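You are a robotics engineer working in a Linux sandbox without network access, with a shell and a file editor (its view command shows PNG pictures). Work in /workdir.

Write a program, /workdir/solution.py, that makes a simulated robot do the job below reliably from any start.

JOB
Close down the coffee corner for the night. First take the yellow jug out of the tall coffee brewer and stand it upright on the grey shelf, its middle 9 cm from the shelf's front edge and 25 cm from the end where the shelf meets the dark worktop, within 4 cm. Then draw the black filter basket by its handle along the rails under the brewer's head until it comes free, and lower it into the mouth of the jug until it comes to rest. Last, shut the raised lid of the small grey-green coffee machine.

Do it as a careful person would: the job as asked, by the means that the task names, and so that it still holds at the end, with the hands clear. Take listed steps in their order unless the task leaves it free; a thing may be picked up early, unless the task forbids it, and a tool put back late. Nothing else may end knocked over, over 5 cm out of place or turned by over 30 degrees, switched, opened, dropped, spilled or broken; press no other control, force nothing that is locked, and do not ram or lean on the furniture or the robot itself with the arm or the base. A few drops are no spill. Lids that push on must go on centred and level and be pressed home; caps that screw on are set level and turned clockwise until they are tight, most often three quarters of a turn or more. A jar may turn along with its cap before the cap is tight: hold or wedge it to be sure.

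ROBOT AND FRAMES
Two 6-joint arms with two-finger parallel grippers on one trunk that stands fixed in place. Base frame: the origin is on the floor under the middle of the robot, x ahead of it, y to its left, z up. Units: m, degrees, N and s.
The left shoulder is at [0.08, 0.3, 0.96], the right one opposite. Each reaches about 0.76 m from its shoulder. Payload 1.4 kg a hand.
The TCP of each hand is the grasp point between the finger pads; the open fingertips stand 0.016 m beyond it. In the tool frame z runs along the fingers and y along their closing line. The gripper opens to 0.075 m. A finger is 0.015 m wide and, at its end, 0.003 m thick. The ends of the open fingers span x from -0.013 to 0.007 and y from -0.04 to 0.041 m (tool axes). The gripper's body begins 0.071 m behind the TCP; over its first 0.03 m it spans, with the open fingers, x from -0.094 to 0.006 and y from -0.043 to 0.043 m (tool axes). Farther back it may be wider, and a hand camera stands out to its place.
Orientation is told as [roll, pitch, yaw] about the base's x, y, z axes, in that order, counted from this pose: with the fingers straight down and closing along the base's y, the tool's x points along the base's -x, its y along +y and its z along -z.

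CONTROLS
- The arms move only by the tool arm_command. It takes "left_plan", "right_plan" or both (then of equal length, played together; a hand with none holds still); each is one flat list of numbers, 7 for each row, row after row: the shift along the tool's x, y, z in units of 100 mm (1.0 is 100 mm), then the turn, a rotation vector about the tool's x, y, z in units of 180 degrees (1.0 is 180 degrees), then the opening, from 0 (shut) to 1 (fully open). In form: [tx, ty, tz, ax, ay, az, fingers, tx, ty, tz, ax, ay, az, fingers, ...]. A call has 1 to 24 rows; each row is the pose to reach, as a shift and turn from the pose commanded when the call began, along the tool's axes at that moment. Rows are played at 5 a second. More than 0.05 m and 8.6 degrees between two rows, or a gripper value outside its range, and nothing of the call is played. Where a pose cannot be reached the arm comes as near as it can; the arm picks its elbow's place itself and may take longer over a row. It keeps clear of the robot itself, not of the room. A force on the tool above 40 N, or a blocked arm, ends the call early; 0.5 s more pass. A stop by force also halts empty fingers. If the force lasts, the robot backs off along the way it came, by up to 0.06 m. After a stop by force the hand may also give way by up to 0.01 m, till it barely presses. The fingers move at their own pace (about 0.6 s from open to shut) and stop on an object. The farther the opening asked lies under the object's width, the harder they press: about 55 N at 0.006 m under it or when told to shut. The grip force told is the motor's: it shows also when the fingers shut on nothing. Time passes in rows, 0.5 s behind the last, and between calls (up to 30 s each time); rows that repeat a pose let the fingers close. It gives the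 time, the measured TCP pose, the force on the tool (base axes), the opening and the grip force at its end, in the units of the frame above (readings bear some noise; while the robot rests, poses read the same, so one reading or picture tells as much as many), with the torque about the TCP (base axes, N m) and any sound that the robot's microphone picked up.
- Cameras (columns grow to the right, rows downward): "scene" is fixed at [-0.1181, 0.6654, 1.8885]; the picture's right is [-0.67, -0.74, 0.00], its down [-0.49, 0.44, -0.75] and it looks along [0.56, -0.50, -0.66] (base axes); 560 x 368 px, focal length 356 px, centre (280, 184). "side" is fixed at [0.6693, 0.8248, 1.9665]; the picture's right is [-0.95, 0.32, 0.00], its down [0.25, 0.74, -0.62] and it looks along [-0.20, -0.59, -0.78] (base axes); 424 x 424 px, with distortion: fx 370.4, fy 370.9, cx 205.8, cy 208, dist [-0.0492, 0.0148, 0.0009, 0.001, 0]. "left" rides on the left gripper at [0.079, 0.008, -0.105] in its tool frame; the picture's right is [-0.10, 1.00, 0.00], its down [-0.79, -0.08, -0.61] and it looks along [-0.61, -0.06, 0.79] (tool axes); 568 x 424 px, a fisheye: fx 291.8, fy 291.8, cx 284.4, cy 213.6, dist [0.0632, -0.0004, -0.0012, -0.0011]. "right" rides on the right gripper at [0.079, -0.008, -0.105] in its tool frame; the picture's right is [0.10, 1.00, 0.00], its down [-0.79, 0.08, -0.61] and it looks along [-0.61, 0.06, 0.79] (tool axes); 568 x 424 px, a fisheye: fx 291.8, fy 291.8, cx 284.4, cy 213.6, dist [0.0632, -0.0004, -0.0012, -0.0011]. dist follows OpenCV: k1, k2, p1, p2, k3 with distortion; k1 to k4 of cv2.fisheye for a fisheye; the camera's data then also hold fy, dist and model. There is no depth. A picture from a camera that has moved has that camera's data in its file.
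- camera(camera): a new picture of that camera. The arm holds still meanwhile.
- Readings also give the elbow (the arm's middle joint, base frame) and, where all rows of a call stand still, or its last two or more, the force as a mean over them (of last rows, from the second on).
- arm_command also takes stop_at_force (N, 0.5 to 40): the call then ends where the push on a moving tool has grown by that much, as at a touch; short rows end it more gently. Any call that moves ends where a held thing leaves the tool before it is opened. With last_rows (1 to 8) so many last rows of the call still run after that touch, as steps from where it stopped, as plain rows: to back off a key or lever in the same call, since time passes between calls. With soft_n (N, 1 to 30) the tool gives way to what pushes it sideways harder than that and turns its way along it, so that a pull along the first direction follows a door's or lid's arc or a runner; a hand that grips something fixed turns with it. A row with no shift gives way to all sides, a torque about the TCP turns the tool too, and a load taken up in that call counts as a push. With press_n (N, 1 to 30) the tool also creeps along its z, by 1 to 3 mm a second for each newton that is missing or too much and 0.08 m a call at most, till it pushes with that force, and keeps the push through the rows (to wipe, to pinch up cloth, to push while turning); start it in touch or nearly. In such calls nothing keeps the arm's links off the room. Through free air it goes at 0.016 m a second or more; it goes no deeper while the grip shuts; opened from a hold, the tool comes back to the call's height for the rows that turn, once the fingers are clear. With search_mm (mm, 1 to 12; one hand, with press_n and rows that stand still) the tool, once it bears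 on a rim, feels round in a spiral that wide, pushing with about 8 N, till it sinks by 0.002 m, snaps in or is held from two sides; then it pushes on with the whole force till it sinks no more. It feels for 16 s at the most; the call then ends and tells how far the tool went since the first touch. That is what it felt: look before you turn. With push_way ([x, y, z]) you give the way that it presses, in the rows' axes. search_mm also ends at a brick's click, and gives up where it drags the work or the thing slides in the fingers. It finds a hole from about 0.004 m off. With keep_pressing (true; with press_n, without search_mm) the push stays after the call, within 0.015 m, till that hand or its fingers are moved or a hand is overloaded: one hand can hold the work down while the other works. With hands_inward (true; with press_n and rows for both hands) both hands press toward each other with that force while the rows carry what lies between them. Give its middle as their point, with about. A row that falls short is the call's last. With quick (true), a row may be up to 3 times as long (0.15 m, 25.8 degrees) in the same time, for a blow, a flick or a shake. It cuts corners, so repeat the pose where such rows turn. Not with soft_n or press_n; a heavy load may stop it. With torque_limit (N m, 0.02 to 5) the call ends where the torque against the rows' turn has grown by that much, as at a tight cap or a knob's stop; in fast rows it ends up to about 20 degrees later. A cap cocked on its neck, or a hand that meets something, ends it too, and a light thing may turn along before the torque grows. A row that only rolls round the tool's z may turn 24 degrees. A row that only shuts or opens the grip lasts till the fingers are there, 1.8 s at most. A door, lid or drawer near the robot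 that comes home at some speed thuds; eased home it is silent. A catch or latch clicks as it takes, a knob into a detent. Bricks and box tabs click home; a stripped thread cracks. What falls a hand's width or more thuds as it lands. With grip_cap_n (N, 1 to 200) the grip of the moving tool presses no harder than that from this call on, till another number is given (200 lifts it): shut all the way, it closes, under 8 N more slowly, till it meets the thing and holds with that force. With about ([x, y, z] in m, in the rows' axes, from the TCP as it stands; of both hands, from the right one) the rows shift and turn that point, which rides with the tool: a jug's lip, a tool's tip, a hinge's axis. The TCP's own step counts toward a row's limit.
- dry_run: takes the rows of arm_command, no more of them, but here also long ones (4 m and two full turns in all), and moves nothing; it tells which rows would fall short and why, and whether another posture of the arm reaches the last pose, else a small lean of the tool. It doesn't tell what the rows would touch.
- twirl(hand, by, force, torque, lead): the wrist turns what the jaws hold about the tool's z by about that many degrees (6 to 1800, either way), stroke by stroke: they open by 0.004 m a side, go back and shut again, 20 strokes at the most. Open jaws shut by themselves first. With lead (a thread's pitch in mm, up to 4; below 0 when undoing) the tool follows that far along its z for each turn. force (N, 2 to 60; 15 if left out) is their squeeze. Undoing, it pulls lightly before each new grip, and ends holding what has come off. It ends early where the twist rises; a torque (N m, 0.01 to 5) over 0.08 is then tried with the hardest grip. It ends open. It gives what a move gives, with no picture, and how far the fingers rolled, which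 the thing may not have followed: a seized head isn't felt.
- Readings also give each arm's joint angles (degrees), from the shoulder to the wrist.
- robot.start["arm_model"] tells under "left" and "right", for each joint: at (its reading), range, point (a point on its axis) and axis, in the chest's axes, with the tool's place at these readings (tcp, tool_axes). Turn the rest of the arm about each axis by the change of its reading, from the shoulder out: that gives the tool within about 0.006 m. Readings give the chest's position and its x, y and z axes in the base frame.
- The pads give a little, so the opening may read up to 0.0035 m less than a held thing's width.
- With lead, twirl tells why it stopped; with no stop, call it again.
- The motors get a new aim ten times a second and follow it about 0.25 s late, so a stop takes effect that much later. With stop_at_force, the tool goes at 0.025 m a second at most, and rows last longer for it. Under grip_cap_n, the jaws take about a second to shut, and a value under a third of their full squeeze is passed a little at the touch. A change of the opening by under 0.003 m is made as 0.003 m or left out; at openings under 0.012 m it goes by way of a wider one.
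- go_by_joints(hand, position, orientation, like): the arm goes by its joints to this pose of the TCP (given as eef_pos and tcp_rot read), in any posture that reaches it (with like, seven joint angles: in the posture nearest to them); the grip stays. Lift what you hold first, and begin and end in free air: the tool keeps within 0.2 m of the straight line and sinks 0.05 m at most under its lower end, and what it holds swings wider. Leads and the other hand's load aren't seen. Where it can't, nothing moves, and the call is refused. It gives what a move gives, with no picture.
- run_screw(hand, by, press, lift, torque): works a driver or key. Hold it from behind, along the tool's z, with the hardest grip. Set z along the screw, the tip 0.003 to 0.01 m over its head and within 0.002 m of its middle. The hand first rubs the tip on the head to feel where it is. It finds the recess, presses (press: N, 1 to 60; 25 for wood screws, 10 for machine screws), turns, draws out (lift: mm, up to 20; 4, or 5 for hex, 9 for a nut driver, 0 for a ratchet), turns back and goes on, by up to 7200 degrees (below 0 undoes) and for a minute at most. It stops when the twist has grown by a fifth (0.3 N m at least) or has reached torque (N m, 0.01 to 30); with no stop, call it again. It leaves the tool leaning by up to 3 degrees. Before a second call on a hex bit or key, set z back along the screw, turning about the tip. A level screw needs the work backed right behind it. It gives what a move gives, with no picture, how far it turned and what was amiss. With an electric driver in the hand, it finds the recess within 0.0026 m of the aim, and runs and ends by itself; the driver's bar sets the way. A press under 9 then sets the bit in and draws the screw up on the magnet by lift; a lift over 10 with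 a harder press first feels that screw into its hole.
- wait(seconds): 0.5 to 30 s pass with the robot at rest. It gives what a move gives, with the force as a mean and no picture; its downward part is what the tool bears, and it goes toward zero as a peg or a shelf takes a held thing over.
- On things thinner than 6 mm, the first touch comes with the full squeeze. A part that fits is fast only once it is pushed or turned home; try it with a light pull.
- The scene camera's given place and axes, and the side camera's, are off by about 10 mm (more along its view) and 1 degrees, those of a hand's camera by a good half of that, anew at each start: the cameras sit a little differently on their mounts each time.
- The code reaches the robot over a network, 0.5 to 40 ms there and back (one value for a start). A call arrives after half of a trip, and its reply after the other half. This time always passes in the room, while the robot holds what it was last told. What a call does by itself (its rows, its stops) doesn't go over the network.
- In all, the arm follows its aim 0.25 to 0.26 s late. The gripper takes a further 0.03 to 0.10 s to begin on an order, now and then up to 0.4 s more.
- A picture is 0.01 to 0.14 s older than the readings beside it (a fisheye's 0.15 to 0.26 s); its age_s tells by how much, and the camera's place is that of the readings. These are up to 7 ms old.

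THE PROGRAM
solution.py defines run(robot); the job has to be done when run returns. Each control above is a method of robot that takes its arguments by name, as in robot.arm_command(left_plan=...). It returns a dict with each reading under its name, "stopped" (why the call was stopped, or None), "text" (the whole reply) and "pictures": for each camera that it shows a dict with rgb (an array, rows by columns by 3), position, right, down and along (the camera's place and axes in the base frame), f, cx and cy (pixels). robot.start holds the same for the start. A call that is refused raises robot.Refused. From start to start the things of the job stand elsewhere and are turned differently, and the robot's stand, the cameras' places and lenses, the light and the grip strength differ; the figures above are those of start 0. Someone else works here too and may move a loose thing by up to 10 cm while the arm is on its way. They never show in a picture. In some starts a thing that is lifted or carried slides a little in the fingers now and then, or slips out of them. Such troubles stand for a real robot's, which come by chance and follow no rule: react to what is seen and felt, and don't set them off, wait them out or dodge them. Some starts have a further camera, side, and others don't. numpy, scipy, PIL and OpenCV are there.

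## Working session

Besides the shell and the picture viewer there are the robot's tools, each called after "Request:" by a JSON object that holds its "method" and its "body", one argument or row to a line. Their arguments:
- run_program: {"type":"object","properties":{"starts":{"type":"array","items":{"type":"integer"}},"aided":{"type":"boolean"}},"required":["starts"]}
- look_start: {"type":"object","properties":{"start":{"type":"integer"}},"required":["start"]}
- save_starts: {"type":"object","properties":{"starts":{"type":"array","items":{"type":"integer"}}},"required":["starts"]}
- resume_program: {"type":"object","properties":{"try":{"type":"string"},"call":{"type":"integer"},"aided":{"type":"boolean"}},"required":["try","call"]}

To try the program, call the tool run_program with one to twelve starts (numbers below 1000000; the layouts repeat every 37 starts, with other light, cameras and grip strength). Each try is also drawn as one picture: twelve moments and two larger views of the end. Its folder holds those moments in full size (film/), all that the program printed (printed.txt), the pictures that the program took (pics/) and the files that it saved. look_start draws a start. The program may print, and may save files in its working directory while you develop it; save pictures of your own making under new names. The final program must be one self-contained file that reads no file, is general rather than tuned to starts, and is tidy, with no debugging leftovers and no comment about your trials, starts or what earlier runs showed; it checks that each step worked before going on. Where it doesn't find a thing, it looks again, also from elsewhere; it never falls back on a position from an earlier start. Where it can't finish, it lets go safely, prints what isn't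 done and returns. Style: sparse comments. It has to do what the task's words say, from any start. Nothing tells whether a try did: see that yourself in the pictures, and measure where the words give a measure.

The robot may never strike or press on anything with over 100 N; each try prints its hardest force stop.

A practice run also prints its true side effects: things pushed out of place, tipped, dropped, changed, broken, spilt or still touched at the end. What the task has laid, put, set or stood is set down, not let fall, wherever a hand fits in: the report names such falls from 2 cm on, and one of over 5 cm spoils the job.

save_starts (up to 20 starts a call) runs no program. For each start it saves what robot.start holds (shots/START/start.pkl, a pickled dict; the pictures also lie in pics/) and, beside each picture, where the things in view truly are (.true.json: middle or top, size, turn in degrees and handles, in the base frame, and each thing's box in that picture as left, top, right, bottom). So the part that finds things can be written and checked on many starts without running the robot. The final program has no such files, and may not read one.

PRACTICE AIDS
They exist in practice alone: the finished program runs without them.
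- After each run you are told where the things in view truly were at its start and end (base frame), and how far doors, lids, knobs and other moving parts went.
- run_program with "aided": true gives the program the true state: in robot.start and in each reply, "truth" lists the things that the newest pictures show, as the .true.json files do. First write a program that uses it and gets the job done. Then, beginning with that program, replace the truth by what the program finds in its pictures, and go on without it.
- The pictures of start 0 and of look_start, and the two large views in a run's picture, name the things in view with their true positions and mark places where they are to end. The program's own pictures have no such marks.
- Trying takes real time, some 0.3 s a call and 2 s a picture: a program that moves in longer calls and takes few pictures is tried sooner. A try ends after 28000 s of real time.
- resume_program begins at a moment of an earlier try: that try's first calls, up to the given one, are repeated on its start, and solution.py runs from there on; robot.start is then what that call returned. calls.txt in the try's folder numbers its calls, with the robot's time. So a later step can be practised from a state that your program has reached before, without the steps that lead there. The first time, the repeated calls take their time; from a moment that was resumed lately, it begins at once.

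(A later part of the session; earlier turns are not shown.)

```bash
cd /workdir; cat src/b_see.py
```

```text
from a_geo import *


class Camera:
    def __init__(self, picture, T=None):
        self.rgb = np.asarray(picture['rgb'])
        self.focal = np.array([picture['f'], picture.get('fy', picture['f'])])
        self.centre = np.array([picture['cx'], picture['cy']])
        self.fisheye = picture.get('model') == 'fisheye'
        self.dist = np.array(picture.get('dist', [0] * 5), float)
        axes = Rotation.from_matrix(np.array([picture['right'], picture['down'], picture['along']]).T).as_matrix()
        self.T = pose(picture['position'], axes) if T is None else T
        self.blind = np.zeros(self.rgb.shape[:2], np.uint8)
        red, green, blue = cv2.split(cv2.GaussianBlur(self.rgb.astype(np.float32), (0, 0), 0.7))
        self.grey = (red + green + blue) / 3
        self.gold = np.maximum(np.minimum(red, 1.5 * green) - 1.6 * blue, 0)
        self.purity = self.gold / (red + 25)
        self.yellow = np.clip((self.purity - 0.25) / 0.2, 0, 1)

    @property
    def eye(self):
        return self.T[:3, 3]

    def at(self, T):
        other = copy.copy(self)
        other.T = T
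        return other

    def within(self, frame):
        return self.at(inverse(frame) @ self.T)

    def nudged(self, step, about):
        return self.at(pose(about + step[:3], Rotation.from_rotvec(step[3:]).as_matrix()) @ pose(-about) @ self.T)

    def project(self, points):
        q, k = (points - self.eye) @ self.T[:3, :3], self.dist
        if self.fisheye:
            r = np.hypot(q[..., 0], q[..., 1]) + 1e-12
            angle = np.arctan2(r, q[..., 2])
            a2 = np.minimum(angle, 1.4) ** 2
            xy = q[..., :2] * (angle * (1 + a2 * (k[0] + a2 * (k[1] + a2 * (k[2] + a2 * k[3])))) / r)[..., None]
        else:
            x, y = np.moveaxis(q[..., :2] / np.maximum(q[..., 2:], 1e-3), -1, 0)
            r2 = np.minimum(x * x + y * y, 1.5)
            g = 1 + r2 * (k[0] + r2 * (k[1] + r2 * k[4]))
            xy = np.stack([x * g + 2 * k[2] * x * y + k[3] * (r2 + 2 * x * x), y * g + k[2] * (r2 + 2 * y * y) + 2 * k[3] * x * y], -1)
        return xy * self.focal + self.centre

    def pick(self, image, uv):
        return image[np.clip(uv[..., 1], 0, image.shape[0] - 1).astype(int), np.clip(uv[..., 0], 0, image.shape[1] - 1).astype(int)]

    def shows(self, uv):
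        return np.all((uv > 3) & (uv < np.array(self.blind.shape[::-1]) - 4), -1) & (self.pick(self.blind, uv) == 0)

    def blot(self, corners):
        """Takes a convex body out of what the picture is trusted for."""
        share = np.linspace(0, 1, 7)[:, None, None, None]
        points = (corners[:, None] * share + corners[None] * (1 - share)).reshape(-1, 3)
        points = points[unit(points - self.eye) @ self.T[:3, 2] > 0.1]
        if len(points):
            hull = cv2.convexHull(self.project(points).astype(np.int32))
            self.blind = self.blind.copy()
            cv2.fillConvexPoly(self.blind, hull, 1)
            cv2.polylines(self.blind, [hull], True, 1, 8)

    def sensitivity(self, points, about):
        uv = self.project(points)
        return np.stack([(self.nudged(1e-4 * e, about).project(points) - uv) / 1e-4 for e in np.eye(6)], -1)


class Shape:
    """Edges to look for in a picture, with the solids that hide them. Shade is 1 for light, -1 for dark, 0 for either.

    Of a plain shape, which is all of one colour, only the silhouette counts.
    """
    CORNER, MARK, LEFT, RIGHT = range(4)

    def __init__(self, step, plain=False):
        self.step, self.plain, self.edges, self.boxes, self.drums, self.screen = step, plain, np.zeros((0, 15)), [], [], None

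    def add(self, points, along, a, b, radius, shade, kind):
        columns = [np.broadcast_to(v, points.shape) for v in (points, along, a, b)]
        self.edges = np.r_[self.edges, np.column_stack(columns + [np.broadcast_to(v, len(points)) for v in (radius, shade, kind)])]

    def shares(self, length):
        count = max(2, round(length / self.step))
        return (np.arange(count) + 0.5) / count

    def line(self, p, q, a, shade, b=None, radius=0, sparse=1):
        p, q = np.array(p, float), np.array(q, float)
        points = p + (q - p) * self.shares(norm(q - p) / sparse)[:, None]
        self.add(points, unit(q - p), a, a if b is None else b, radius, shade, self.MARK if b is None else self.CORNER)

    def rod(self, p, q, radius, shade):
        points = p + np.subtract(q, p) * self.shares(norm(np.subtract(q, p)))[:, None]
        for kind in (self.LEFT, self.RIGHT):
            self.add(points, unit(np.subtract(q, p)), 0, 0, radius, shade, kind)

    def block(self, lo, hi, frame=np.eye(4), inset=0.0015):
        self.boxes.append((inverse(frame), np.add(lo, inset), np.subtract(hi, inset)))

    def box(self, lo, hi, shade, radius=0, frame=np.eye(4)):
        centre, half, R = carry(frame, np.add(lo, hi) / 2), np.subtract(hi, lo) / 2 - radius, frame[:3, :3]
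        for i, u, v in itertools.product(range(3), (-1, 1), (-1, 1)):
            j, k = (i + 1) % 3, (i + 2) % 3
            middle = centre + u * half[j] * R[:, j] + v * half[k] * R[:, k]
            if half[i] > 0.004:
                self.line(middle - half[i] * R[:, i], middle + half[i] * R[:, i], u * R[:, j], shade, v * R[:, k], radius)
        self.block(lo, hi, frame, 0.0015 + 0.3 * radius)

    def ring(self, centre, size, axis, shade, face=None, radius=0, facing=None):
        angles = 2 * np.pi * self.shares(max(2 * np.pi * size, 12 * self.step))[:, None]
        first = unit(np.cross(axis, [0.1, 1, 0.2]))
        out = np.cos(angles) * first + np.sin(angles) * np.cross(axis, first)
        a = out if facing is None else facing
        self.add(centre + (size - radius) * out, np.cross(axis, out), a, a if face is None else face, radius, shade,
                 self.MARK if face is None else self.CORNER)

    def drum(self, x, y, z0, z1, r0, r1, shade, foot=False, top=False, radius=0):
        share = self.shares(z1 - z0)
        for kind in (self.LEFT, self.RIGHT):
            self.add([x, y, z0] + (z1 - z0) * share[:, None] * Z, Z, (r1 - r0) / (z1 - z0) * X, 0, r0 + (r1 - r0) * share, shade, kind)
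        if foot:
            self.ring((x, y, z0 + radius), r0, Z, shade, -Z, radius)
        if top:
            self.ring((x, y, z1 - radius), r1, Z, shade, Z, radius)
        self.drums.append((x, y, z0 + 0.002 + 0.6 * radius, z1 - 0.002, r0 - 0.002, r1 - 0.002))

    def behind(self, jug=None, basket=None):
        """Lets the jug and the basket, at these poses, hide a part of the shape."""
        self.screen = Shape(1)
        if jug is not None:
            x, y, z = carry(jug, JUG_H * Z)
            self.screen.drums.append((x, y, z - JUG_H, z + 0.003, JUG_R + 0.004, JUG_R + 0.004))
        if basket is not None:
            x, y, z = basket[:3, 3]
            self.screen.drums.append((x, y, z - 0.074, z + 0.016, 0.032, 0.069))
            for box in (HANDLE_BOX, EARS_BOX):
                self.screen.block(*box, basket, -0.003)
        return self

    def hidden(self, eye, points):
        ray = points - eye
        reach, hidden = np.inf if self.plain else 1 - 0.004 / norm(ray), np.zeros(ray.shape[:-1], bool)
        for frame, lo, hi in self.boxes:
            start, d = carry(frame, eye), ray @ frame[:3, :3].T + 1e-12
            t0, t1 = (lo - start) / d, (hi - start) / d
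            enter, leave = np.minimum(t0, t1).max(-1), np.maximum(t0, t1).min(-1)
            hidden |= (enter < leave) & (leave > 0) & (enter < reach)
        for x, y, z0, z1, r0, r1 in self.drums:
            start, flat, rise = eye[:2] - [x, y], ray[..., :2], ray[..., 2] + 1e-12
            t0, t1 = (z0 - eye[2]) / rise, (z1 - eye[2]) / rise
            enter, leave = np.maximum(np.minimum(t0, t1), 0), np.minimum(np.maximum(t0, t1), reach)
            t = np.clip(-(flat @ start) / (dot(flat, flat) + 1e-12), enter, leave)
            hidden |= (enter < leave) & (norm(start + t[..., None] * flat) < r0 + (r1 - r0) * (eye[2] + t * rise - z0) / (z1 - z0))
        return hidden | self.screen.hidden(eye, points) if self.screen else hidden

    def seen(self, camera):
        """The visible outline: points, their pixels, outward normals in the picture and shades."""
        core, along, a, b = np.split(self.edges[:, :12], 4, 1)
        radius, shade, kind = self.edges[:, 12:].T
        ray, curved = core - camera.eye, kind >= self.LEFT
        out = unit(np.cross(along, ray))
        out *= np.where(curved, np.where(kind == self.LEFT, 1, -1), np.sign(dot(out, a + b)))[:, None]
        flat = ray - dot(ray, along)[:, None] * along
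        lean = np.clip(radius / (norm(flat) + 1e-9), 0, 0.9)[:, None]
        out = out * np.sqrt(1 - lean ** 2) - unit(flat) * lean
        points, along = core + radius[:, None] * out, along + (curved * a[:, 0])[:, None] * out
        uv = camera.project(points)
        tangent = camera.project(points + 0.002 * along) - uv
        normal = unit(tangent[:, ::-1] * [-1, 1])
        normal *= np.sign(dot(normal, camera.project(points + 0.002 * out) - uv))[:, None]
        good = (kind != self.CORNER) | ((dot(out, a) > 0) & (dot(out, b) > 0))
        good &= camera.shows(uv) & (unit(ray) @ camera.T[:3, 2] > 0.3) & (norm(tangent) * norm(ray) > 0.0005 * camera.focal[0])
        good[good] = ~self.hidden(camera.eye, points[good])
        return points[good], uv[good], normal[good], shade[good]


def find_edges(image, uv, normal, shade, reach):
    """Along each normal, how far off the likeliest edge is and how clear it is."""
    steps = np.arange(-reach - 2, reach + 3)
    profile = 0
    for aside in (-1.5, 0, 1.5):
        grid = (uv[:, None] + steps[:, None] * normal[:, None] + aside * normal[:, None, ::-1] * [-1, 1] - 0.5).astype(np.float32)
        profile = profile + cv2.remap(image, grid[..., 0], grid[..., 1], cv2.INTER_LINEAR, borderMode=cv2.BORDER_REPLICATE) / 3
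    drop = profile[:, :-2] - profile[:, 2:]
    drop = np.where(shade[:, None] == 0, abs(drop), drop * shade[:, None])
    contrast = drop[:, 1:-1] / (profile[:, 2:-2] + 25)
    peak = (drop[:, 1:-1] >= drop[:, :-2]) & (drop[:, 1:-1] > drop[:, 2:])
    score = np.where(peak, np.tanh(contrast / 0.25), 0) * np.exp(-0.5 * (steps[2:-2] / (0.8 * reach)) ** 2)
    row, best = np.arange(len(uv)), score.argmax(1)
    a, b, c = (drop[row, best + k] for k in range(3))
    offset = steps[best + 2] + np.clip(0.5 * (a - c) / np.minimum(a - 2 * b + c, -1e-6), -0.5, 0.5)
    return offset, np.where(score[row, best] > 0, np.clip((contrast[row, best] - 0.04) / 0.16, 0, 1), 0)


def edge_maps(image, blur):
    gx, gy = cv2.Sobel(image, cv2.CV_32F, 1, 0) / 4, cv2.Sobel(image, cv2.CV_32F, 0, 1) / 4
    slope = np.hypot(gx, gy) + 1e-6
    strength, maps = np.clip((slope / (image + 25) - 0.04) / 0.2, 0, 1), []
    for angle in np.arange(16) * np.pi / 8:
        facing = np.clip((-gx * float(np.cos(angle)) - gy * float(np.sin(angle))) / slope, 0, 1)
        thick = cv2.dilate(strength * np.where(facing > 0.6, facing, 0) ** 12, np.ones((blur, blur), np.uint8))
        maps.append(cv2.GaussianBlur(thick, (0, 0), blur / 2 + 0.3))
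    maps = np.array(maps)
    return np.concatenate([maps, np.maximum(maps[:8], maps[8:])])


def edge_support(maps, uv, normal, shade):
    k = np.round(bearing(normal) / 22.5).astype(int)
    k = np.where(shade == 0, 16 + k % 8, (k + 8 * (shade < 0)) % 16)
    u, v = np.clip(uv[..., 0], 0, maps.shape[2] - 1).astype(int), np.clip(uv[..., 1], 0, maps.shape[1] - 1).astype(int)
    return maps[k, v, u].mean(-1)


def snap(shape, camera, image, spread, about, step=np.zeros(6), reaches=(6, 4, 3, 2, 2)):
    """Moves the camera till the shape's outline lies on the image's edges; gives the match (0 to 1) and the camera."""
    for reach in reaches:
        moved = camera.nudged(step, about)
        points, uv, normal, shade = shape.seen(moved)
        if len(points) < 12:
            return 0, camera
        offset, weight = find_edges(image, uv, normal, shade, reach)
        if image is camera.gold:  # a gleam may bleach the colour out of an edge
            place, clear = find_edges(camera.grey, uv, normal, 0 * shade, reach)
            clear *= 0.7 * np.max([camera.pick(camera.yellow, uv - depth * normal) for depth in (5, 15, 30)], 0)
            offset, weight = np.where(weight < clear, (place, clear), (offset, weight))
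        J, change = np.einsum('ni,nij->nj', normal, moved.sensitivity(points, about + step[:3])), np.zeros(6)
        for _ in range(5):
            w = 0.25 * weight / (1 + ((offset - J @ change) / (0.3 * reach)) ** 2)
            change = np.linalg.solve(J.T @ (J * w[:, None]) + np.diag(spread ** -2), J.T @ (w * offset) - step / spread ** 2)
        step = step + change
    return np.mean(weight * np.exp(-0.5 * ((offset - J @ change) / 0.8) ** 2)), camera.nudged(step, about)


def locate(shape, camera, image, spread, about, tries=4):
    """As snap, after a search through the given spread of shifts and turns."""
    spread, outline = np.array(spread, float), shape.seen(camera)
    if len(outline[0]) < 20:
        return 0, camera
    points, uv, normal, shade = (column[::len(column) // 250 + 1] for column in outline)
    J, random = camera.sensitivity(points, about), np.random.default_rng(0)
    metric = np.einsum('nia,nib->ab', J, J) / len(points)
    steps = np.r_[np.zeros((1, 6)), 1.3 * spread * random.normal(size=(6000, 6))]
    maps = {blur: edge_maps(image, blur) for blur in (9, 5, 3)}
    for blur, keep in ((9, 150), (9, 100), (5, 60), (5, 40), (3, 40)):
        moved = uv + (steps @ J.reshape(-1, 6).T).reshape(len(steps), -1, 2)
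        best = steps[np.argsort(0.002 * dot(steps / spread, steps / spread) - edge_support(maps[blur], moved, normal, shade))[:keep]]
        scatter = np.linalg.cholesky(inverse(metric * 6 / blur ** 2 + np.diag((0.7 * spread) ** -2)))
        steps = np.repeat(best, 2000 // keep, 0)
        steps = np.r_[best, steps + random.normal(size=steps.shape) @ scatter.T]
    starts = []
    for step in best:
        if all((step - other) @ metric @ (step - other) > 9 for other in starts):
            starts.append(step)
    return max((snap(shape, camera, image, spread, about, step) for step in starts[:tries]), key=lambda fit: fit[0])


def corner_shape(lid, basket_in):
    s, b, m = Shape(0.012), BREWER_Y, MACHINE_Y
    s.line((0.409, WALL_Y, 0.599), (0.409, 1, 0.599), Z, -1, sparse=3)
    s.line((0.015, WALL_Y, 0.599), (0.409, WALL_Y, 0.599), Z, -1, sparse=2)
    s.line((0.015, WALL_Y, 0), (0.015, WALL_Y, 0.599), -X, -1, sparse=2)
    s.block((0, -1.46, -1), (0.5, WALL_Y, 2), inset=0.003)
    s.line((0, 0, 0), (0.409, 0, 0), -Y, -1)
    s.line((0, WALL_Y, 0), (0, 0, 0), Z, 0, sparse=2)
    s.line((0, WALL_Y, -0.017), (0, 0, -0.017), -Z, 0, sparse=2)

    s.box(*centred(b, 0.0276, 0.38, 0.0978, 0, 0.029), -1, 0.004)
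    s.box(*centred(b, 0.221, 0.38, 0.0984, 0.029, 0.43), 1, 0.003)
    s.box(*centred(b, 0.0357, 0.38, 0.0988, 0.43, 0.4483), 0, 0.002)
    s.box(*centred(b, 0.049, 0.38, 0.1009, 0.4483, 0.5447), 0, 0.003)
    s.box(*centred(b, 0.0297, 0.049, 0.1, 0.453, 0.5437), -1, 0.005)
    s.block(*centred(b, 0.036, 0.38, 0.1, 0.44, 0.555))
    s.line((0.0357, b - 0.099, 0.43), (0.0357, b + 0.099, 0.43), -Z, 1)
    s.line((0.0357, b - 0.099, 0.4483), (0.0357, b + 0.099, 0.4483), Z, 1)
    s.ring((0.021, b - 0.062, 0.492), 0.011, X, 1)
    for sign in (1, -1):
        s.box(*centred(b + sign * 0.0847, 0.05, 0.221, 0.0148, 0.4033, 0.4035), 0)
        s.line((0.05, b + sign * 0.07, 0.4033), (0.05, b + sign * 0.0994, 0.4033), -Z, 1)
        s.line((0.05, b + sign * 0.0994, 0.4033), (0.05, b + sign * 0.0994, 0.43), sign * Y, 1)
        s.line((0.0746, m + sign * 0.0579, 0.0213), (0.186, m + sign * 0.0579, 0.0213), sign * Y, -1)
        s.line((0.19, m + sign * 0.0519, 0.03), (0.19, m + sign * 0.0519, 0.165), sign * Y, -1)
    if basket_in:
        s.drum(*BASKET_HOME[:2], 0.33, 0.4, 0.0295, 0.059, -1, foot=True)
        s.block(*HANDLE_BOX, pose(BASKET_HOME), 0)

    s.box(*centred(m, 0.0816, 0.2118, 0.0689, 0.1653, 0.2537), 1, 0.012)
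    s.box(*centred(m, 0.19, 0.2605, 0.0681, 0.02, 0.2684), 1, 0.012)
    s.box(*centred(m, 0.0692, 0.35, 0.0744, 0, 0.0196), 1, 0.007)
    s.line((0.19, m - 0.052, 0.0297), (0.19, m + 0.052, 0.0297), -Z, -1)
    s.ring((0.073, m, 0.2), 0.0116, X, 1)
    s.box(*LID_BOX, -1, 0.007, lid_pose(lid))

    x, y = DRUMS[0][:2]
    s.drum(x, y, 0, 0.0237, 0.0753, 0.0753, -1, foot=True)
    s.drum(x, y, 0.0237, 0.2644, 0.075, 0.075, 0)
    s.drum(x, y, 0.2644, 0.338, 0.0753, 0.0753, -1)
    s.drum(x, y, 0.338, 0.3677, 0.0753, 0.046, -1)
    s.drum(x, y, 0.3677, 0.4057, 0.0346, 0.0346, -1, top=True, radius=0.006)
    s.ring((x, y, 0.0237), 0.0753, Z, -1, facing=Z)
    s.ring((x, y, 0.2644), 0.0753, Z, -1, facing=-Z)
    s.drum(*DRUMS[2][:2], 0, 0.2537, 0.0514, 0.0514, 1, foot=True, top=True)
    return s


def finger_shape(side, opening):
    s = Shape(0.003)
    for sign in (1, -1):
        def at(x, y, z):
            return x, sign * (y + opening / 2) + 0.001, z
        plated = sign == side
        wide, knee, heel = (0.021, -0.0515, -0.0683) if plated else (0.023, -0.0545, -0.0624)
        outer = [at(0.0058, 0.0016, 0.016), at(0.0074, 0.0059, -0.0146), at(0.0074, wide, knee), at(0.0074, wide, heel)]
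        inner = [at(0.0058, 0, 0.016), at(-0.0088, 0, 0.0155), at(-0.0473, 0, -0.0416)]
        for points, out in ((outer, sign * Y), (inner, -sign * Y - X)):
            for p, q in zip(points, points[1:]):
                s.line(p, q, out, -1)
        if plated:
            s.line(at(0.0074, -0.016, -0.0643), at(0.0074, -0.03, -0.0643), Z, -1)
        else:
            s.line(at(0.0074, wide, heel), at(-0.0176, wide, heel), -Z, -1)
    return s


def hand_parts(side, opening):
    """Convex parts of a gripper, as corners in its tool frame."""
    middle = [(0.007, 0.0065, -0.015), (-0.028, 0, -0.015), (0.007, 0, -0.015)]
    tip = [(0.007, 0, 0.016), (0.007, 0.002, 0.016), (-0.009, 0, 0.016), (-0.009, 0.002, 0.016)]
    root = [(0.007, 0.022, -0.052), (0.007, 0.022, -0.07), (0.007, 0, -0.07), (-0.06, 0, -0.06), (-0.06, 0.022, -0.07)]
    carriage = list(itertools.product((0.008, -0.02), (-0.038, 0.022), (-0.064, -0.08)))
    parts = [(np.array(part) + opening / 2 * Y) * [1, sign, 1] for sign in (1, -1) for part in (middle + tip, middle + root)]
    return parts + [(np.array(carriage) + opening / 2 * Y) * [1, side, 1],
                    np.array(list(itertools.product((0.008, -0.09), (-0.046, 0.046), (-0.072, -0.11))))]


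def camera_mount(picture, side, opening):
    """Where a hand's camera really sits, from the outline of the fingers in its picture."""
    along = unit(np.array([-0.609, -0.06 * side, 0.791]))
    down = unit(np.cross(along, [-0.098 * side, 0.995, 0]))
    camera = Camera(picture, pose((0.079, 0.008 * side, -0.105), np.array([np.cross(down, along), down, along]).T))
    return locate(finger_shape(side, opening), camera, camera.grey, [0.005] * 3 + [0.009] * 3, camera.eye)[1].T


def find_corner(camera, around, span):
    """The match, and the room's origin in the base frame as this camera sees it."""
    shape, steps = corner_shape(60, True), np.arange(-span, span + 0.001, 0.015)
    origins = around + np.array(list(itertools.product(steps[abs(steps) < 0.16], steps, [0])))
    points, _, normal, shade = shape.seen(camera.within(pose(around)))
    support = edge_support(edge_maps(camera.grey, 9), camera.project(points + origins[:, None]), normal, shade)
    starts = []
    for origin in origins[np.argsort(-support)]:
        if len(starts) < 3 and all(norm(origin - other) > 0.04 for other in starts):
            starts.append(origin)
    middle, fits = np.array([0.1, -0.65, 0.2]), []
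    for origin in starts:
        view = camera.within(pose(origin))
        match, view = locate(shape, view, view.grey, [0.015] * 6, view.eye, 2)
        fits.append((match, carry(camera.T @ inverse(view.T), middle) - middle))
    return max(fits, key=lambda fit: fit[0])


def jug_shape(loop):
    s = Shape(0.005, plain=True)
    s.drum(0, 0, 0.01, JUG_H, JUG_R, JUG_R, 1, top=True, radius=0.001)
    s.ring((0, 0, 0.008), JUG_R, Z, 1, -Z, 0.008)
    if loop:
        s.drum(LOOP_R, 0, LOOP_LOW + 0.004, LOOP_HIGH - 0.004, BAR_R, BAR_R, 1)
        for z in (LOOP_LOW, LOOP_HIGH):
            s.rod((JUG_R + 0.003, 0, z), (LOOP_R - 0.01, 0, z), BAR_R, 1)
            s.block((JUG_R, -0.005, z - 0.005), (LOOP_R, 0.005, z + 0.005), inset=0)
    return s


def ground(points):
    on_plate = (abs(points[..., 1] - BREWER_Y) < 0.1) & (points[..., 0] > 0.027)
    return PLATE_Z * on_plate


def spot_jug(view, around, span):
    """The likeliest place of the standing jug near a given one."""
    steps = np.arange(-span, span + 0.001, 0.006)
    feet = around + np.array(list(itertools.product(steps[abs(steps) < 0.16], steps, [0])))
    feet[:, 2] = ground(feet)
    feet = feet[feet[:, 0] > 0]
    away = unit((feet - view.eye) * [1, 1, 0])
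    lean = np.clip(JUG_R / norm((feet - view.eye)[:, :2]), 0, 0.9)[:, None]
    probes = [(feet - JUG_R * away, -Z), (feet + JUG_H * Z + np.sign(view.eye[2] - JUG_H - feet[:, 2:]) * JUG_R * away, Z)] * 2
    for sign, height in itertools.product((1, -1), (0.03, 0.08, 0.13, 0.18)):
        out = sign * np.cross(Z, away) * np.sqrt(1 - lean ** 2) - lean * away
        probes.append((feet + JUG_R * out + height * Z, out))
    score = 0
    for (edge, out), depth in itertools.product(probes, (0.007, 0.018)):
        inner, outer = view.project(edge - depth * out), view.project(edge + depth * out)
        usable = view.shows(inner) & view.shows(outer)
        score = score + usable * view.pick(view.yellow, inner) * (1 - view.pick(view.yellow, outer)) / (2 * len(probes))
    return feet[score.argmax()]


def cross_bearings(sightings):
    """The place that agrees best with some (view, place) pairs, each of which is vague along its line of sight."""
    total, weighted = 0, 0
    for view, place in sightings:
        ray = (place - view.eye) * [1, 1, 0]
        weight = (np.eye(3) - 0.93 * np.outer(unit(ray), unit(ray))) / norm(ray) ** 3
        total, weighted = total + weight, weighted + weight @ place
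    return np.linalg.solve(total, weighted)


def basket_shape(free):
    """In its rails, the basket's rim and ears do not stand out from the brewer's dark underside."""
    s = Shape(0.004, plain=True)
    s.drum(0, 0, -0.071, 0.013 * free, 0.0295, 0.065 if free else 0.0595, -1, foot=True, top=free)
    s.box(*HANDLE_BOX, 0, 0.003)
    (x0, y0, z0), (x1, y1, z1) = EARS_BOX
    for ear in (((x0, y0, z0), (x1, -0.064, z1)), ((x0, 0.064, z0), (x1, y1, z1))):
        if free:
            s.box(*ear, -1)
        else:
            s.block(*ear)
    return s


def fit(shape, view, image, frame, spread, about):
    """The match, and the pose near the given one at which a thing's outline lies on the image's edges."""
    match, fitted = locate(shape, view.within(frame), image, spread, about, 2)
    return match, view.T @ inverse(fitted.T)


def fit_jug(view, jug, spread, loop=False, about=JUG_H / 2 * Z, basket=None):
    shape = jug_shape(loop).behind(basket=None if basket is None else inverse(jug) @ basket)
    return fit(shape, view, view.gold, jug, spread, about)


def fit_basket(view, basket, spread, free=True, about=np.zeros(3), jug=None):
    shape = basket_shape(free).behind(jug=None if jug is None else inverse(basket) @ jug)
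    return fit(shape, view, view.grey, basket, spread, about)


def lid_angle(view, expected):
    """The lid's angle; the expected one unless another fits the picture clearly better."""
    angles, maps, scores = np.r_[expected, 0:96:2], edge_maps(view.grey, 3), []
    for angle in angles:
        shape = Shape(0.005, plain=True)
        shape.box(*LID_BOX, -1, 0.007, lid_pose(angle))
        _, uv, normal, shade = shape.seen(view)
        scores.append(len(uv) and len(uv) * (edge_support(maps, uv, normal, shade) - 0.25))
    return angles[np.argmax(scores)] if max(scores) > scores[0] + 6 else expected


YAWS = np.arange(-180, 180, 3)


def loop_votes(view, foot, room):
    """For each turn of the jug, how well a handle there would fit thin yellow bars beside the body."""
    spots = [(LOOP_R, 0, z) for z in np.linspace(LOOP_LOW + 0.005, LOOP_HIGH - 0.005, 8)]
    spots += [(x, 0, z) for z in (LOOP_LOW, LOOP_HIGH) for x in (0.08, 0.09, 0.1)]
    points = foot + np.array([spots @ rot(Z, yaw).T for yaw in YAWS])
    across = unit(np.cross(Z, foot - view.eye))
    outward = np.sign((points - foot) @ across)[..., None] * across
    outward[:, 8:11], outward[:, 11:] = -Z, Z
    body = Shape(1, plain=True)
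    body.drums.append((*foot - 0.003 * Z, foot[2] + JUG_H + 0.003, JUG_R + 0.005, JUG_R + 0.005))
    uv, next_to = view.project(points), view.project(points + 0.018 * outward)
    usable = view.shows(uv) & ~body.hidden(view.eye, points) & ~room.hidden(view.eye, points)
    contrast = np.clip((view.pick(view.purity, uv) - view.pick(view.purity, next_to)) / 0.2, 0, 1)
    votes = np.sum(usable * (2 * np.minimum(view.pick(view.yellow, uv), contrast) - 1), 1)
    return votes - np.clip(votes, 0, 3)  # a few yellow spots may be a mirror image


def loop_bearing(votes):
    """Where the handle points: the middle of the best turns, which span the far side if it is hidden."""
    smooth = np.convolve(np.pad(votes, 2, 'wrap'), np.ones(5) / 5, 'valid')
    best = smooth > smooth.max() - 0.5
    runs = [np.cumprod(np.roll(best, -first)).sum() for first in range(len(YAWS))]
    return YAWS[np.argmax(runs)] + 1.5 * (max(runs) - 1)
```

```bash
cd /workdir; cat dev/hook.py dev/dbg.py dev/ed.py; ls runs | tail -20
```

```text
import time,traceback
_run=run
KEEP=True
def _wrap(cls,name,after=None,before=None):
    f=getattr(cls,name)
    def g(s,*a,**k):
        if before: before(s,*a,**k)
        try: r=f(s,*a,**k)
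        except Setback as e:
            if cls is Job: log('  !!',name,e)
            raise
        if after: after(s,r,*a,**k)
        return r
    setattr(cls,name,g)
def _lagtell(h,r,way,**k):
    w=getattr(h,'_want',None);h._want=None
    tell(h,('err '+str(np.round(1000*(h.T[:3,3]-w[:3,3]),1))+' %.1f'%gap(h.T,w)[1]) if w is not None else 'trim')
_wrap(Hand,'command',_lagtell)
_wrap(Hand,'move',before=lambda h,*w,**k:setattr(h,'_want',w[-1]))
_wrap(Hand,'set_grip',lambda h,r,o:tell(h,'grip %.3f'%o))
def _al(h,r,view,shape,*a):
    log(h.robot.n,'align',h.name,round(r[0],2),offs(h))
    if KEEP: keep(h.robot,'al_'+h.name,r[1],(shape,np.eye(4),'grey'),hand=h.T,reading=h.reading,mount=h.mount,origin=h.origin)
_wrap(Hand,'align',_al)
_fit=fit
def fit(shape,view,image,frame,spread,about):
    q,J=_fit(shape,view,image,frame,spread,about);jug=image is view.gold
    log(SPY.n,'  fit','jug' if jug else 'basket',round(q,2),jstr(J),'| was',frame[:3,3],'|',true_of(SPY,jug))
    if KEEP: keep(SPY,'jug' if jug else 'basket',view,(shape,J,'gold' if jug else 'grey'),prior=frame,fit=J,spread=spread,about=about)
    return q,J
_lid=lid_angle
def lid_angle(view,e):
    a=_lid(view,e);log(SPY.n,'  lid',a,'expected',e);return a
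def _gd(h,g,F):
    T=F@g.way[-1];return f"{h.name} {g.part} az,dip {ang(T)} roll {T[2,1]:.1f} G {g.way[-1][:3,3]}"
_wrap(Job,'plan_jug',lambda j,r:print('PLAN',_gd(r[0],r[1],j.jug),'-> yaw',round(bearing(r[2][-1][:3,0]))))
_wrap(Job,'plan_basket',lambda j,r:print('PLAN',_gd(r[0],r[1],j.basket),'-> yaw',round(bearing(r[3][:,0]))))
_wrap(Job,'survey',lambda j,r:print('SURVEY',j.jug[:2,3],round(bearing(j.jug[:3,0])),true_of(SPY,1)))
_wrap(Job,'press',lambda j,r,h,T,F:(print if h.clicked else log)('F',F,h.clicked,np.round(1000*(h.T[:3,3]-T[:3,3])),ang(T)))
for _n in [n for n in vars(Job) if n in('grasp','set_down','let_go','move_jug','move_basket','shut_lid','park','get_bearings','lower_basket','draw_basket','watch_jug')]:
    _wrap(Job,_n,before=lambda j,*a,_n=_n,**k:log('--',_n,'t',SPY.last.get('time_s')))
def _save(j,*a,**k):
    for h in j.hands: h.robot=None
    pickle.dump([[{k:(tuple(v) if isinstance(v,Load) else v) for k,v in vars(h).items()} for h in j.hands],{k:v for k,v in vars(j).items() if k not in('hands','busy','robot')},j.busy and j.busy.name],open(f'state{SPY.n:03d}.pkl','wb'))
    for h in j.hands: h.robot=SPY
for _n in('move_jug','move_basket','shut_lid','survey'): _wrap(Job,_n,before=_save)
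def restore(path):
    hs,d,busy=pickle.load(open('/workdir/runs/'+path,'rb'));j=Job.__new__(Job);vars(j).update(d);j.hands=[];j.robot=SPY
    for v in hs:
        h=Hand.__new__(Hand);vars(h).update(v);h.robot=SPY;h.load=h.load and Load(*h.load);j.hands.append(h)
    j.busy=next((h for h in j.hands if h.name==busy),None);SPY.n=int(path[-7:-4]);return j
def run(robot):
    global SPY
    SPY=Spy(robot)
    try: (globals().get('test') or _run)(SPY)
    except Exception: print(traceback.format_exc()[-900:])
import pickle,builtins
LOG=open('log.txt','w',buffering=1)
def log(*a): builtins.print(*a,file=LOG)
def print(*a,**k): log(*a);builtins.print(*a)
np.set_printoptions(precision=3,suppress=True,linewidth=160)
class Spy:
    def __init__(s,robot): s.r=robot;s.start=robot.start;s.Refused=robot.Refused;s.truth={};s.n=0;s.last=robot.start;s.note(robot.start)
    def note(s,r):
        for t in r.get('truth',None) or []: s.truth[t['name']]=t
        if 'left_eef_pos' in r: s.last=r
    def __getattr__(s,k):
        def f(**kw):
            r=getattr(s.r,k)(**kw);s.note(r);s.n+=1
            if r.get('stopped') or 'out of reach' in r['text']: print('  STOP',s.n,r.get('stopped') or r['text'].split('time_s')[0][:200])
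            if 'sound' in r['text'] or 'heard' in r['text']: (log if 'click' in r['text'] else print)('  SOUND',s.n,[l for l in r['text'].split('\n') if 'sound' in l or 'heard' in l])
            return r
        return f
def ang(T): return np.round([bearing(T[:3,2]),-np.degrees(np.arcsin(T[2,2]))],1)
def tell(h,tag=''):
    log(h.robot.n,tag,h.name,'p',h.T[:3,3],'az,dip',ang(h.T),'lag',np.round(1000*(h.reading[:3,3]-h.aim[:3,3]),1),'F',h.robot.last[h.name+'_force'],'open',h.opening,h.robot.last[h.name+'_grasp_force'])
def offs(h): return f'shift {np.round(1000*h.shift,1)} turn {np.round(Rotation.from_matrix(h.turn).as_rotvec(degrees=True),1)}'
def jstr(J): return f'{J[:3,3]} yaw {bearing(J[:3,0]):.1f} tilt {tilt(J):.1f} toward {bearing(J[:3,2]):.0f}'
def true_origin(robot): return np.array(robot.truth['coffee shelf']['top'])+[-.11,.37,0] if 'coffee pad machine' not in robot.truth else np.array(robot.truth['coffee pad machine']['centre'])-[0.207,-0.588,0.135]
def true_of(robot,jug):
    j=robot.truth.get('yellow coffee jug' if jug else 'mesh filter basket')
    if not j: return ''
    c=np.array(j['centre'])-true_origin(robot)-(.026*heading(j['yaw'])+.095*Z if jug else -.042*heading(j['yaw']+90)-.028*Z)
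    return f"truth {c} yaw {j['yaw']+(0 if jug else 90)} tilt {j['tilt']}"
def drawn(view,shapes,k=2):
    im=cv2.resize((255*(view.rgb[...,::-1]/255.)**.7).astype(np.uint8),None,fx=k,fy=k,interpolation=cv2.INTER_CUBIC)
    for shape,frame,image in shapes:
        P,uv,nn,sh=shape.seen(view.within(frame))
        if not len(P): continue
        off,w=find_edges(getattr(view,image),uv,nn,sh,2)
        for u,n,o,ww in zip(uv*k,nn,off,w):
            t=np.array([-n[1],n[0]])*1.5*k
            cv2.line(im,tuple((u-t).astype(int)),tuple((u+t).astype(int)),(0,255,0) if ww>.3 and abs(o)<1 else (0,0,255),1,cv2.LINE_AA)
    cs,_=cv2.findContours(view.blind,cv2.RETR_LIST,cv2.CHAIN_APPROX_SIMPLE);cv2.drawContours(im,[c*k for c in cs],-1,(255,128,0),1)
    return im[::-1,::-1].copy() if view.fisheye else im
def keep(robot,tag,view,*shapes,**extra):
    cv2.imwrite(f'v{robot.n:03d}_{tag}.jpg',drawn(view,shapes))
    pickle.dump(dict(rgb=view.rgb,T=view.T,blind=np.packbits(view.blind),focal=view.focal,centre=view.centre,dist=view.dist,fisheye=view.fisheye,truth=robot.truth,**extra),open(f'v{robot.n:03d}_{tag}.pkl','wb'))
A,B,C,D,E=['/workdir/src/'+f for f in('a_geo.py','b_see.py','c_hand.py','d_plan.py','e_job.py')]
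def sub(f,a,b,n=1):
    s=open(f).read();assert a in s,(f,a);open(f,'w').write(s.replace(a,b,n))
def cut(f,a,b,new):
    s=open(f).read();i=s.index(a);j=s.index(b,i) if b else len(s);open(f,'w').write(s[:i]+new+s[j:])
017_start64
017_start71
018_start38
018_start39
018_start41
018_start52
018_start57
018_start65
018_start66
018_start67
018_start70
018_start73
019_start100
019_start107
019_start82
019_start87
019_start91
019_start94
019_start96
019_start99
```

```bash
cd /workdir; grep -n -A200 -- '-- move_basket' runs/019_start82/log.txt | cut -c1-220 | head -120
```

```text
105:-- move_basket t 117.3
106-PLAN left handle az,dip [  0. -20.] roll 0.0 G [-0.119  0.    -0.002] -> yaw 0
107-69 err [0.8 3.1 2.7] 0.9 left p [-0.044 -0.802  0.383] az,dip [  0.4 -20.3] lag [0.8 3.1 2.7] F [-0.9, 6.2, -2.3] open 0.0476 0.0
108-70 align left 0.74 shift [ 8.3 17.7  1.7] turn [ 0.5 -1.8 -0.1]
109-70   fit basket 0.59 [ 0.126 -0.805  0.401] yaw -0.1 tilt 0.1 toward 18 | was [ 0.126 -0.805  0.401] | truth [ 0.126 -0.805  0.401] yaw 0.0 tilt 0
110--- draw_basket t 125.9
111--- grasp t 125.9
112-71 err [-0.5 -6.5 -8.5] 0.9 left p [-0.045 -0.812  0.372] az,dip [ -0.2 -19.4] lag [-0.5 -6.5 -8.5] F [0.6, -5.8, 1.1] open 0.0476 0.0
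113-72 trim left p [-0.043 -0.802  0.383] az,dip [  0.3 -20.3] lag [ 0.9 -3.4 -5.3] F [1.1, -6.2, 1.8] open 0.0476 0.0
114-73 trim left p [-0.044 -0.803  0.381] az,dip [ -0.1 -20. ] lag [ 2.  -1.6 -4.1] F [1.0, -7.5, 2.8] open 0.0476 0.1
115-74 err [-1.6  3.3  1.9] 0.4 left p [ 0.005 -0.802  0.401] az,dip [  0.4 -19.9] lag [-1.6  3.3  1.9] F [-3.7, 5.0, -3.7] open 0.0476 0.1
116-75 trim left p [ 0.008 -0.807  0.397] az,dip [ -0.1 -20.2] lag [-0.6  0.8 -0. ] F [-2.9, 3.1, -1.2] open 0.0476 0.1
117-76 trim left p [ 0.008 -0.807  0.397] az,dip [ -0.1 -20.2] lag [ 0.7 -1.3 -1.8] F [0.0, -1.5, -0.5] open 0.0476 0.1
118-77 grip 0.000 left p [ 0.008 -0.807  0.397] az,dip [ -0.1 -20.1] lag [ 0.6 -1.4 -1.9] F [-1.3, 2.7, 0.2] open 0.0216 55.9
119-78 err [1.  1.  8.6] 0.8 left p [-0.141 -0.806  0.406] az,dip [ -0.3 -20.9] lag [ 2.8 -0.6 -8.1] F [1.6, 5.1, -4.7] open 0.0216 55.8
120-79   fit basket 0.54 [-0.02  -0.803  0.411] yaw 0.9 tilt 0.9 toward 157 | was [-0.023 -0.804  0.411] | truth [-0.021 -0.804  0.408] yaw 1.0 tilt 1
121-80 err [ 2.  -5.6 -2.7] 0.9 left p [-0.143 -0.812  0.395] az,dip [ -1.5 -20.5] lag [  3.8  -7.  -19.3] F [-1.1, -5.7, -0.9] open 0.0216 56.8
122-81 trim left p [-0.144 -0.805  0.401] az,dip [ -1.5 -20.5] lag [  4.2  -5.7 -15.7] F [0.9, -5.3, -0.4] open 0.0216 55.6
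123-82 err [ 0.9 -1.2  2.9] 0.8 left p [-0.144 -0.807  0.36 ] az,dip [ -1.9 -20.4] lag [  2.5  -1.7 -13.7] F [-0.4, -3.4, -0.3] open 0.0216 55.8
124-85 err [-2.1 -2.6 -0.7] 0.8 left p [-0.025 -0.215  0.301] az,dip [-11.6 -19.6] lag [ -0.3  -4.  -13.8] F [-3.2, -1.4, -4.2] open 0.0216 56.6
125--- lower_basket t 156.6
126-86 err [-0.4 -1.1  3.4] 0.5 left p [-0.029 -0.235  0.305] az,dip [ -1.7 -19.9] lag [  2.6  -1.1 -11.4] F [1.6, 2.8, -0.5] open 0.0216 55.9
127--- watch_jug t 158.1
128-87 err [-1.2  2.1 -2.1] 0.6 right p [-0.181 -0.851  0.248] az,dip [31.6 50.6] lag [-1.2  2.1 -2.1] F [-0.1, -1.6, -2.4] open 0.0746 0.0
129-88 align right 0.58 shift [21.8 17.5 -0.3] turn [-2.2 -1.1  1.1]
130-88   fit jug 0.91 [ 0.096 -0.233 -0.   ] yaw 0.0 tilt 0.0 toward -155 | was [ 0.1   -0.229  0.   ] | truth [ 0.095 -0.232  0.   ] yaw -99.0 tilt 0
131-88   fit jug 0.92 [ 0.095 -0.234  0.   ] yaw -99.0 tilt 0.0 toward -154 | was [ 0.096 -0.233  0.   ] | truth [ 0.095 -0.232  0.   ] yaw -99.0 tilt 0
132-89 err [-0.1  2.2 -2.1] 1.0 right p [-0.189 -1.135  0.248] az,dip [-34.3  50.7] lag [-0.1  2.2 -2.1] F [-0.4, 3.3, -6.3] open 0.0746 0.0
133-90 align left 0.67 shift [ 7.8 17.9  4.8] turn [ 2.3 -1.9 -0.6]
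134-90   fit basket 0.73 [ 0.09  -0.236  0.296] yaw -1.1 tilt 7.5 toward -17 | was [ 0.091 -0.236  0.312] | truth [ 0.086 -0.234  0.304] yaw -1.0 tilt 8
135-91 err [0.3 1.9 0.9] 0.6 left p [-0.027 -0.232  0.283] az,dip [ -0.8 -26.7] lag [  3.3   1.3 -13.6] F [-0.9, 0.5, 0.6] open 0.0216 56.1
136-92 err [ 1.   1.7 -0.6] 0.8 left p [-0.027 -0.232  0.241] az,dip [ -0.8 -26.6] lag [  3.1   0.5 -14.4] F [-0.6, 1.0, 0.2] open 0.0216 56.0
137-93   fit basket 0.75 [ 0.093 -0.231  0.243] yaw -0.1 tilt 0.8 toward 19 | was [ 0.093 -0.231  0.243] | truth [ 0.093 -0.23   0.246] yaw 0.0 tilt 1
138-93   fit jug 0.81 [ 0.099 -0.235  0.   ] yaw -99.0 tilt 0.1 toward 94 | was [ 0.096 -0.233  0.   ] | truth [ 0.095 -0.232  0.   ] yaw -99.0 tilt 0
139-94 err [0.2 1.6 0.9] 0.9 left p [-0.025 -0.234  0.227] az,dip [ -0.8 -26.7] lag [  2.    0.2 -12.7] F [-1.1, 1.9, 2.4] open 0.0216 55.8
140--- set_down t 170.0
141-  STOP 95 
142-  !! set_down the left arm was stopped (out of reach)
143-  !! lower_basket the left arm was stopped (out of reach)
144-Trying again, as the left arm was stopped (out of reach).
145--- lower_basket t 171.1
146-96 err [-5.4 -1.7  5.4] 1.9 left p [-0.03  -0.237  0.307] az,dip [ -0.3 -28.9] lag [-1.9 -1.9 -9.5] F [-1.0, 0.7, -2.8] open 0.0216 55.8
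147--- watch_jug t 173.4
148-97 err [-2.3  0.6 -2.5] 0.5 right p [-0.182 -0.853  0.248] az,dip [31.3 50.5] lag [-2.3  0.6 -2.5] F [-0.2, -1.4, -2.9] open 0.0746 0.0
149-98 align right 0.59 shift [21.6 17.5 -0.1] turn [-2.2 -1.1  1.2]
150-98   fit jug 0.93 [ 0.096 -0.232 -0.   ] yaw 0.0 tilt 0.0 toward -159 | was [ 0.103 -0.224  0.   ] | truth [ 0.095 -0.232  0.   ] yaw -99.0 tilt 0
151-98   fit jug 0.95 [ 0.095 -0.234  0.   ] yaw -99.0 tilt 0.0 toward -140 | was [ 0.099 -0.234  0.   ] | truth [ 0.095 -0.232  0.   ] yaw -99.0 tilt 0
152-99 err [-0.6  2.6 -1.8] 0.8 right p [-0.189 -1.135  0.248] az,dip [-34.5  50.6] lag [-0.6  2.6 -1.8] F [-0.9, 2.4, -5.1] open 0.0746 0.0
153-100 align left 0.75 shift [ 7.1 17.9  6.5] turn [ 2.6 -1.7 -0.4]
154-100   fit basket 0.74 [ 0.089 -0.233  0.315] yaw 1.2 tilt 1.5 toward -149 | was [ 0.089 -0.233  0.315] | truth [ 0.089 -0.232  0.315] yaw 1.0 tilt 2
155-101 err [-5.3 -1.8 12.5] 2.3 left p [-0.03  -0.237  0.294] az,dip [ -0.5 -29.2] lag [-2.2 -2.5 -2. ] F [-0.7, 0.2, 0.9] open 0.0216 55.6
156-102 trim left p [-0.025 -0.236  0.283] az,dip [ -1.  -27.9] lag [-2.4 -3.  -0.3] F [-1.1, -0.8, -0.6] open 0.0216 55.7
157-103 err [-3.  -0.5 13.8] 2.3 left p [-0.028 -0.236  0.255] az,dip [ -0.8 -29.5] lag [-0.9 -1.8  0. ] F [-0.5, 0.9, 0.3] open 0.0216 56.5
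158-104   fit basket 0.73 [ 0.092 -0.234  0.258] yaw 0.6 tilt 1.0 toward -70 | was [ 0.092 -0.234  0.263] | truth [ 0.092 -0.232  0.259] yaw 1.0 tilt 1
159-104   fit jug 0 [ 0.099 -0.234  0.   ] yaw -99.0 tilt 0.0 toward -28 | was [ 0.099 -0.234  0.   ] | truth [ 0.095 -0.232  0.   ] yaw -99.0 tilt 0
160-  STOP 105 
161-  !! lower_basket the left arm was stopped (out of reach)
162-Trying again, as the left arm was stopped (out of reach).
163--- lower_basket t 185.2
164-106 err [-4.2  0.1  7.5] 1.8 left p [-0.029 -0.235  0.309] az,dip [ -0.4 -31.2] lag [-0.5 -0.4 -7.2] F [-0.4, 0.8, -5.2] open 0.0216 55.7
165--- watch_jug t 187.1
166-107 err [-5.4 -0.1 -1.6] 0.5 right p [-0.185 -0.853  0.248] az,dip [31.6 50.4] lag [-5.4 -0.1 -1.6] F [-0.1, 0.4, -0.3] open 0.0746 0.0
167-108 align right 0.58 shift [21.4 18.1 -0.2] turn [-2.2 -1.2  1.3]
168-108   fit jug 0.94 [ 0.097 -0.232 -0.   ] yaw 0.0 tilt 0.0 toward -113 | was [ 0.103 -0.224  0.   ] | truth [ 0.095 -0.232  0.   ] yaw -99.0 tilt 0
169-108   fit jug 0.96 [ 0.095 -0.234  0.   ] yaw -99.0 tilt 0.0 toward -89 | was [ 0.099 -0.234  0.   ] | truth [ 0.095 -0.232  0.   ] yaw -99.0 tilt 0
170-109 err [ 0.8  3.5 -0.3] 1.0 right p [-0.188 -1.134  0.25 ] az,dip [-34.3  50.7] lag [ 0.8  3.5 -0.3] F [-1.5, 2.9, -6.0] open 0.0746 0.1
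171-110 align left 0.78 shift [ 7.  18.1  7.2] turn [ 2.6 -1.7 -0.2]
172-110   fit basket 0.74 [ 0.091 -0.232  0.316] yaw 1.0 tilt 1.5 toward -149 | was [ 0.091 -0.232  0.316] | truth [ 0.091 -0.231  0.316] yaw 1.0 tilt 2
173-111 err [-4.2  0.8 16.2] 2.8 left p [-0.029 -0.234  0.298] az,dip [ -0.5 -32.3] lag [-0.9  0.   1.8] F [-0.8, -0.4, 0.9] open 0.0216 55.9
174-112 trim left p [-0.025 -0.235  0.282] az,dip [ -0.7 -30.1] lag [-1.4  0.2  2.2] F [-0.2, -1.3, 0.5] open 0.0216 56.0
175-  STOP 113 
176-  !! lower_basket the left arm was stopped (out of reach)
177--- let_go t 197.4
178-114 grip 0.048 left p [-0.029 -0.234  0.269] az,dip [ -0.8 -33.4] lag [-3.  -0.5  6.8] F [-0.1, 0.9, -0.9] open 0.0475 0.0
179-  !! move_basket the left arm was stopped (out of reach)
180-  !! move_basket the left arm was stopped (out of reach)
181-Trying again, as the left arm was stopped (out of reach).
182:-- move_basket t 199.0
183-  !! move_basket the basket is out of its rails and not in the jug
184-  !! move_basket the basket is out of its rails and not in the jug
185-Trying again, as the basket is out of its rails and not in the jug.
186:-- move_basket t 199.0
187-  !! move_basket the basket is out of its rails and not in the jug
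188-  !! move_basket the basket is out of its rails and not in the jug
189-Trying again, as the basket is out of its rails and not in the jug.
190:-- move_basket t 199.0
191-  !! move_basket the basket is out of its rails and not in the jug
192-  !! move_basket the basket is out of its rails and not in the jug
193-Giving up, as the basket is out of its rails and not in the jug. Not done: lowering the basket into the jug; shutting the lid.
194--- park t 199.0
195-115 err [-3.9 -5.   3.4] 3.5 left p [-0.209 -0.224  0.253] az,dip [40.  46.9] lag [-3.9 -5.   3.4] F [-0.1, -2.0, -2.7] open 0.0475 0.1
```

```bash
cd /workdir; ls runs/019_start82 | head -80 | tr '\n' ' '; sed -n 90,116p runs/019_start82/calls.txt | cut -c1-300; grep -rn "out of reach" runs/*/printed.txt runs/*/calls.txt | cut -c1-420 | head -20
```

```text
calls.txt film film.png log.txt pics printed.txt solution.py state008.pkl state012.pkl state033.pkl state037.pkl state063.pkl state067.pkl state114.pkl v003_al_left.jpg v003_al_left.pkl v007_al_right.jpg v007_al_right.pkl v010_al_right.jpg v010_al_right.pkl v010_jug.jpg v010_jug.pkl v012_al_right.jpg v012_al_right.pkl v012_jug.jpg v012_jug.pkl v014_al_right.jpg v014_al_right.pkl v014_jug.jpg v014_jug.pkl v021_jug.jpg v021_jug.pkl v023_jug.jpg v023_jug.pkl v025_jug.jpg v025_jug.pkl v027_jug.jpg v027_jug.pkl v029_jug.jpg v029_jug.pkl v035_al_right.jpg v035_al_right.pkl v035_jug.jpg v035_jug.pkl v037_al_right.jpg v037_al_right.pkl v037_jug.jpg v037_jug.pkl v041_al_left.jpg v041_al_left.pkl v041_jug.jpg v041_jug.pkl v047_jug.jpg v047_jug.pkl v051_jug.jpg v051_jug.pkl v053_jug.jpg v053_jug.pkl v056_jug.jpg v056_jug.pkl v058_jug.jpg v058_jug.pkl v065_al_left.jpg v065_al_left.pkl v065_jug.jpg v065_jug.pkl v067_al_left.jpg v067_al_left.pkl v067_jug.jpg v067_jug.pkl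 v070_al_left.jpg v070_al_left.pkl v070_basket.jpg v070_basket.pkl v079_basket.jpg v079_basket.pkl v088_al_right.jpg v088_al_right.pkl v088_jug.jpg v088_jug.pkl 90 164.2 s camera
91 166.1 s arm_command
92 168.2 s arm_command
93 168.2 s camera
94 170.0 s arm_command
95 171.1 s arm_command
96 173.4 s arm_command
97 176.4 s arm_command
98 176.4 s camera
99 179.4 s arm_command
100 179.4 s camera
101 181.3 s arm_command
102 182.4 s arm_command
103 184.2 s arm_command
104 184.2 s camera
105 185.2 s arm_command
106 187.1 s arm_command
107 190.0 s arm_command
108 190.1 s camera
109 193.1 s arm_command
110 193.2 s camera
111 195.0 s arm_command
112 196.1 s arm_command
113 197.4 s arm_command
114 199.0 s arm_command
115 202.5 s arm_command
runs/004_start1/printed.txt:12:left hand out of reach, approached as far as the arm can: row 5 (row 5: joint 4 at its end (1 is at the shoulder); short by 0.011 m and 0.0 degrees)
runs/004_start1/printed.txt:24:{'stopped': None, 'time_s': 1.6, 'left_eef_pos': [0.3732, 0.301, 1.0138], 'left_tcp_rot': [-0.2, 0.8, 0.0], 'left_force': [4.0, 0.0, 0.5], 'left_ft_torque': [0.0, 0.01, 0.02], 'left_opening': 0.075, 'left_grasp_force': 0.0, 'left_joint angles': [-0.2, 20.5, 0.0, 72.6, 87.6, 89.8, -0.3], 'left_elbow': [0.1731, 0.3, 1.207], 'left hand out of reach, approached as far as the arm can': 'row 
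runs/018_start57/printed.txt:4:Giving up, as the left arm was stopped (out of reach). Not done: standing the jug on its place; lowering the basket into the jug; shutting the lid.
runs/018_start70/printed.txt:4:Giving up, as the left arm was stopped (out of reach). Not done: standing the jug on its place; lowering the basket into the jug; shutting the lid.
runs/019_start82/printed.txt:8:Trying again, as the left arm was stopped (out of reach).
runs/019_start82/printed.txt:10:Trying again, as the left arm was stopped (out of reach).
runs/019_start82/printed.txt:12:Trying again, as the left arm was stopped (out of reach).
```

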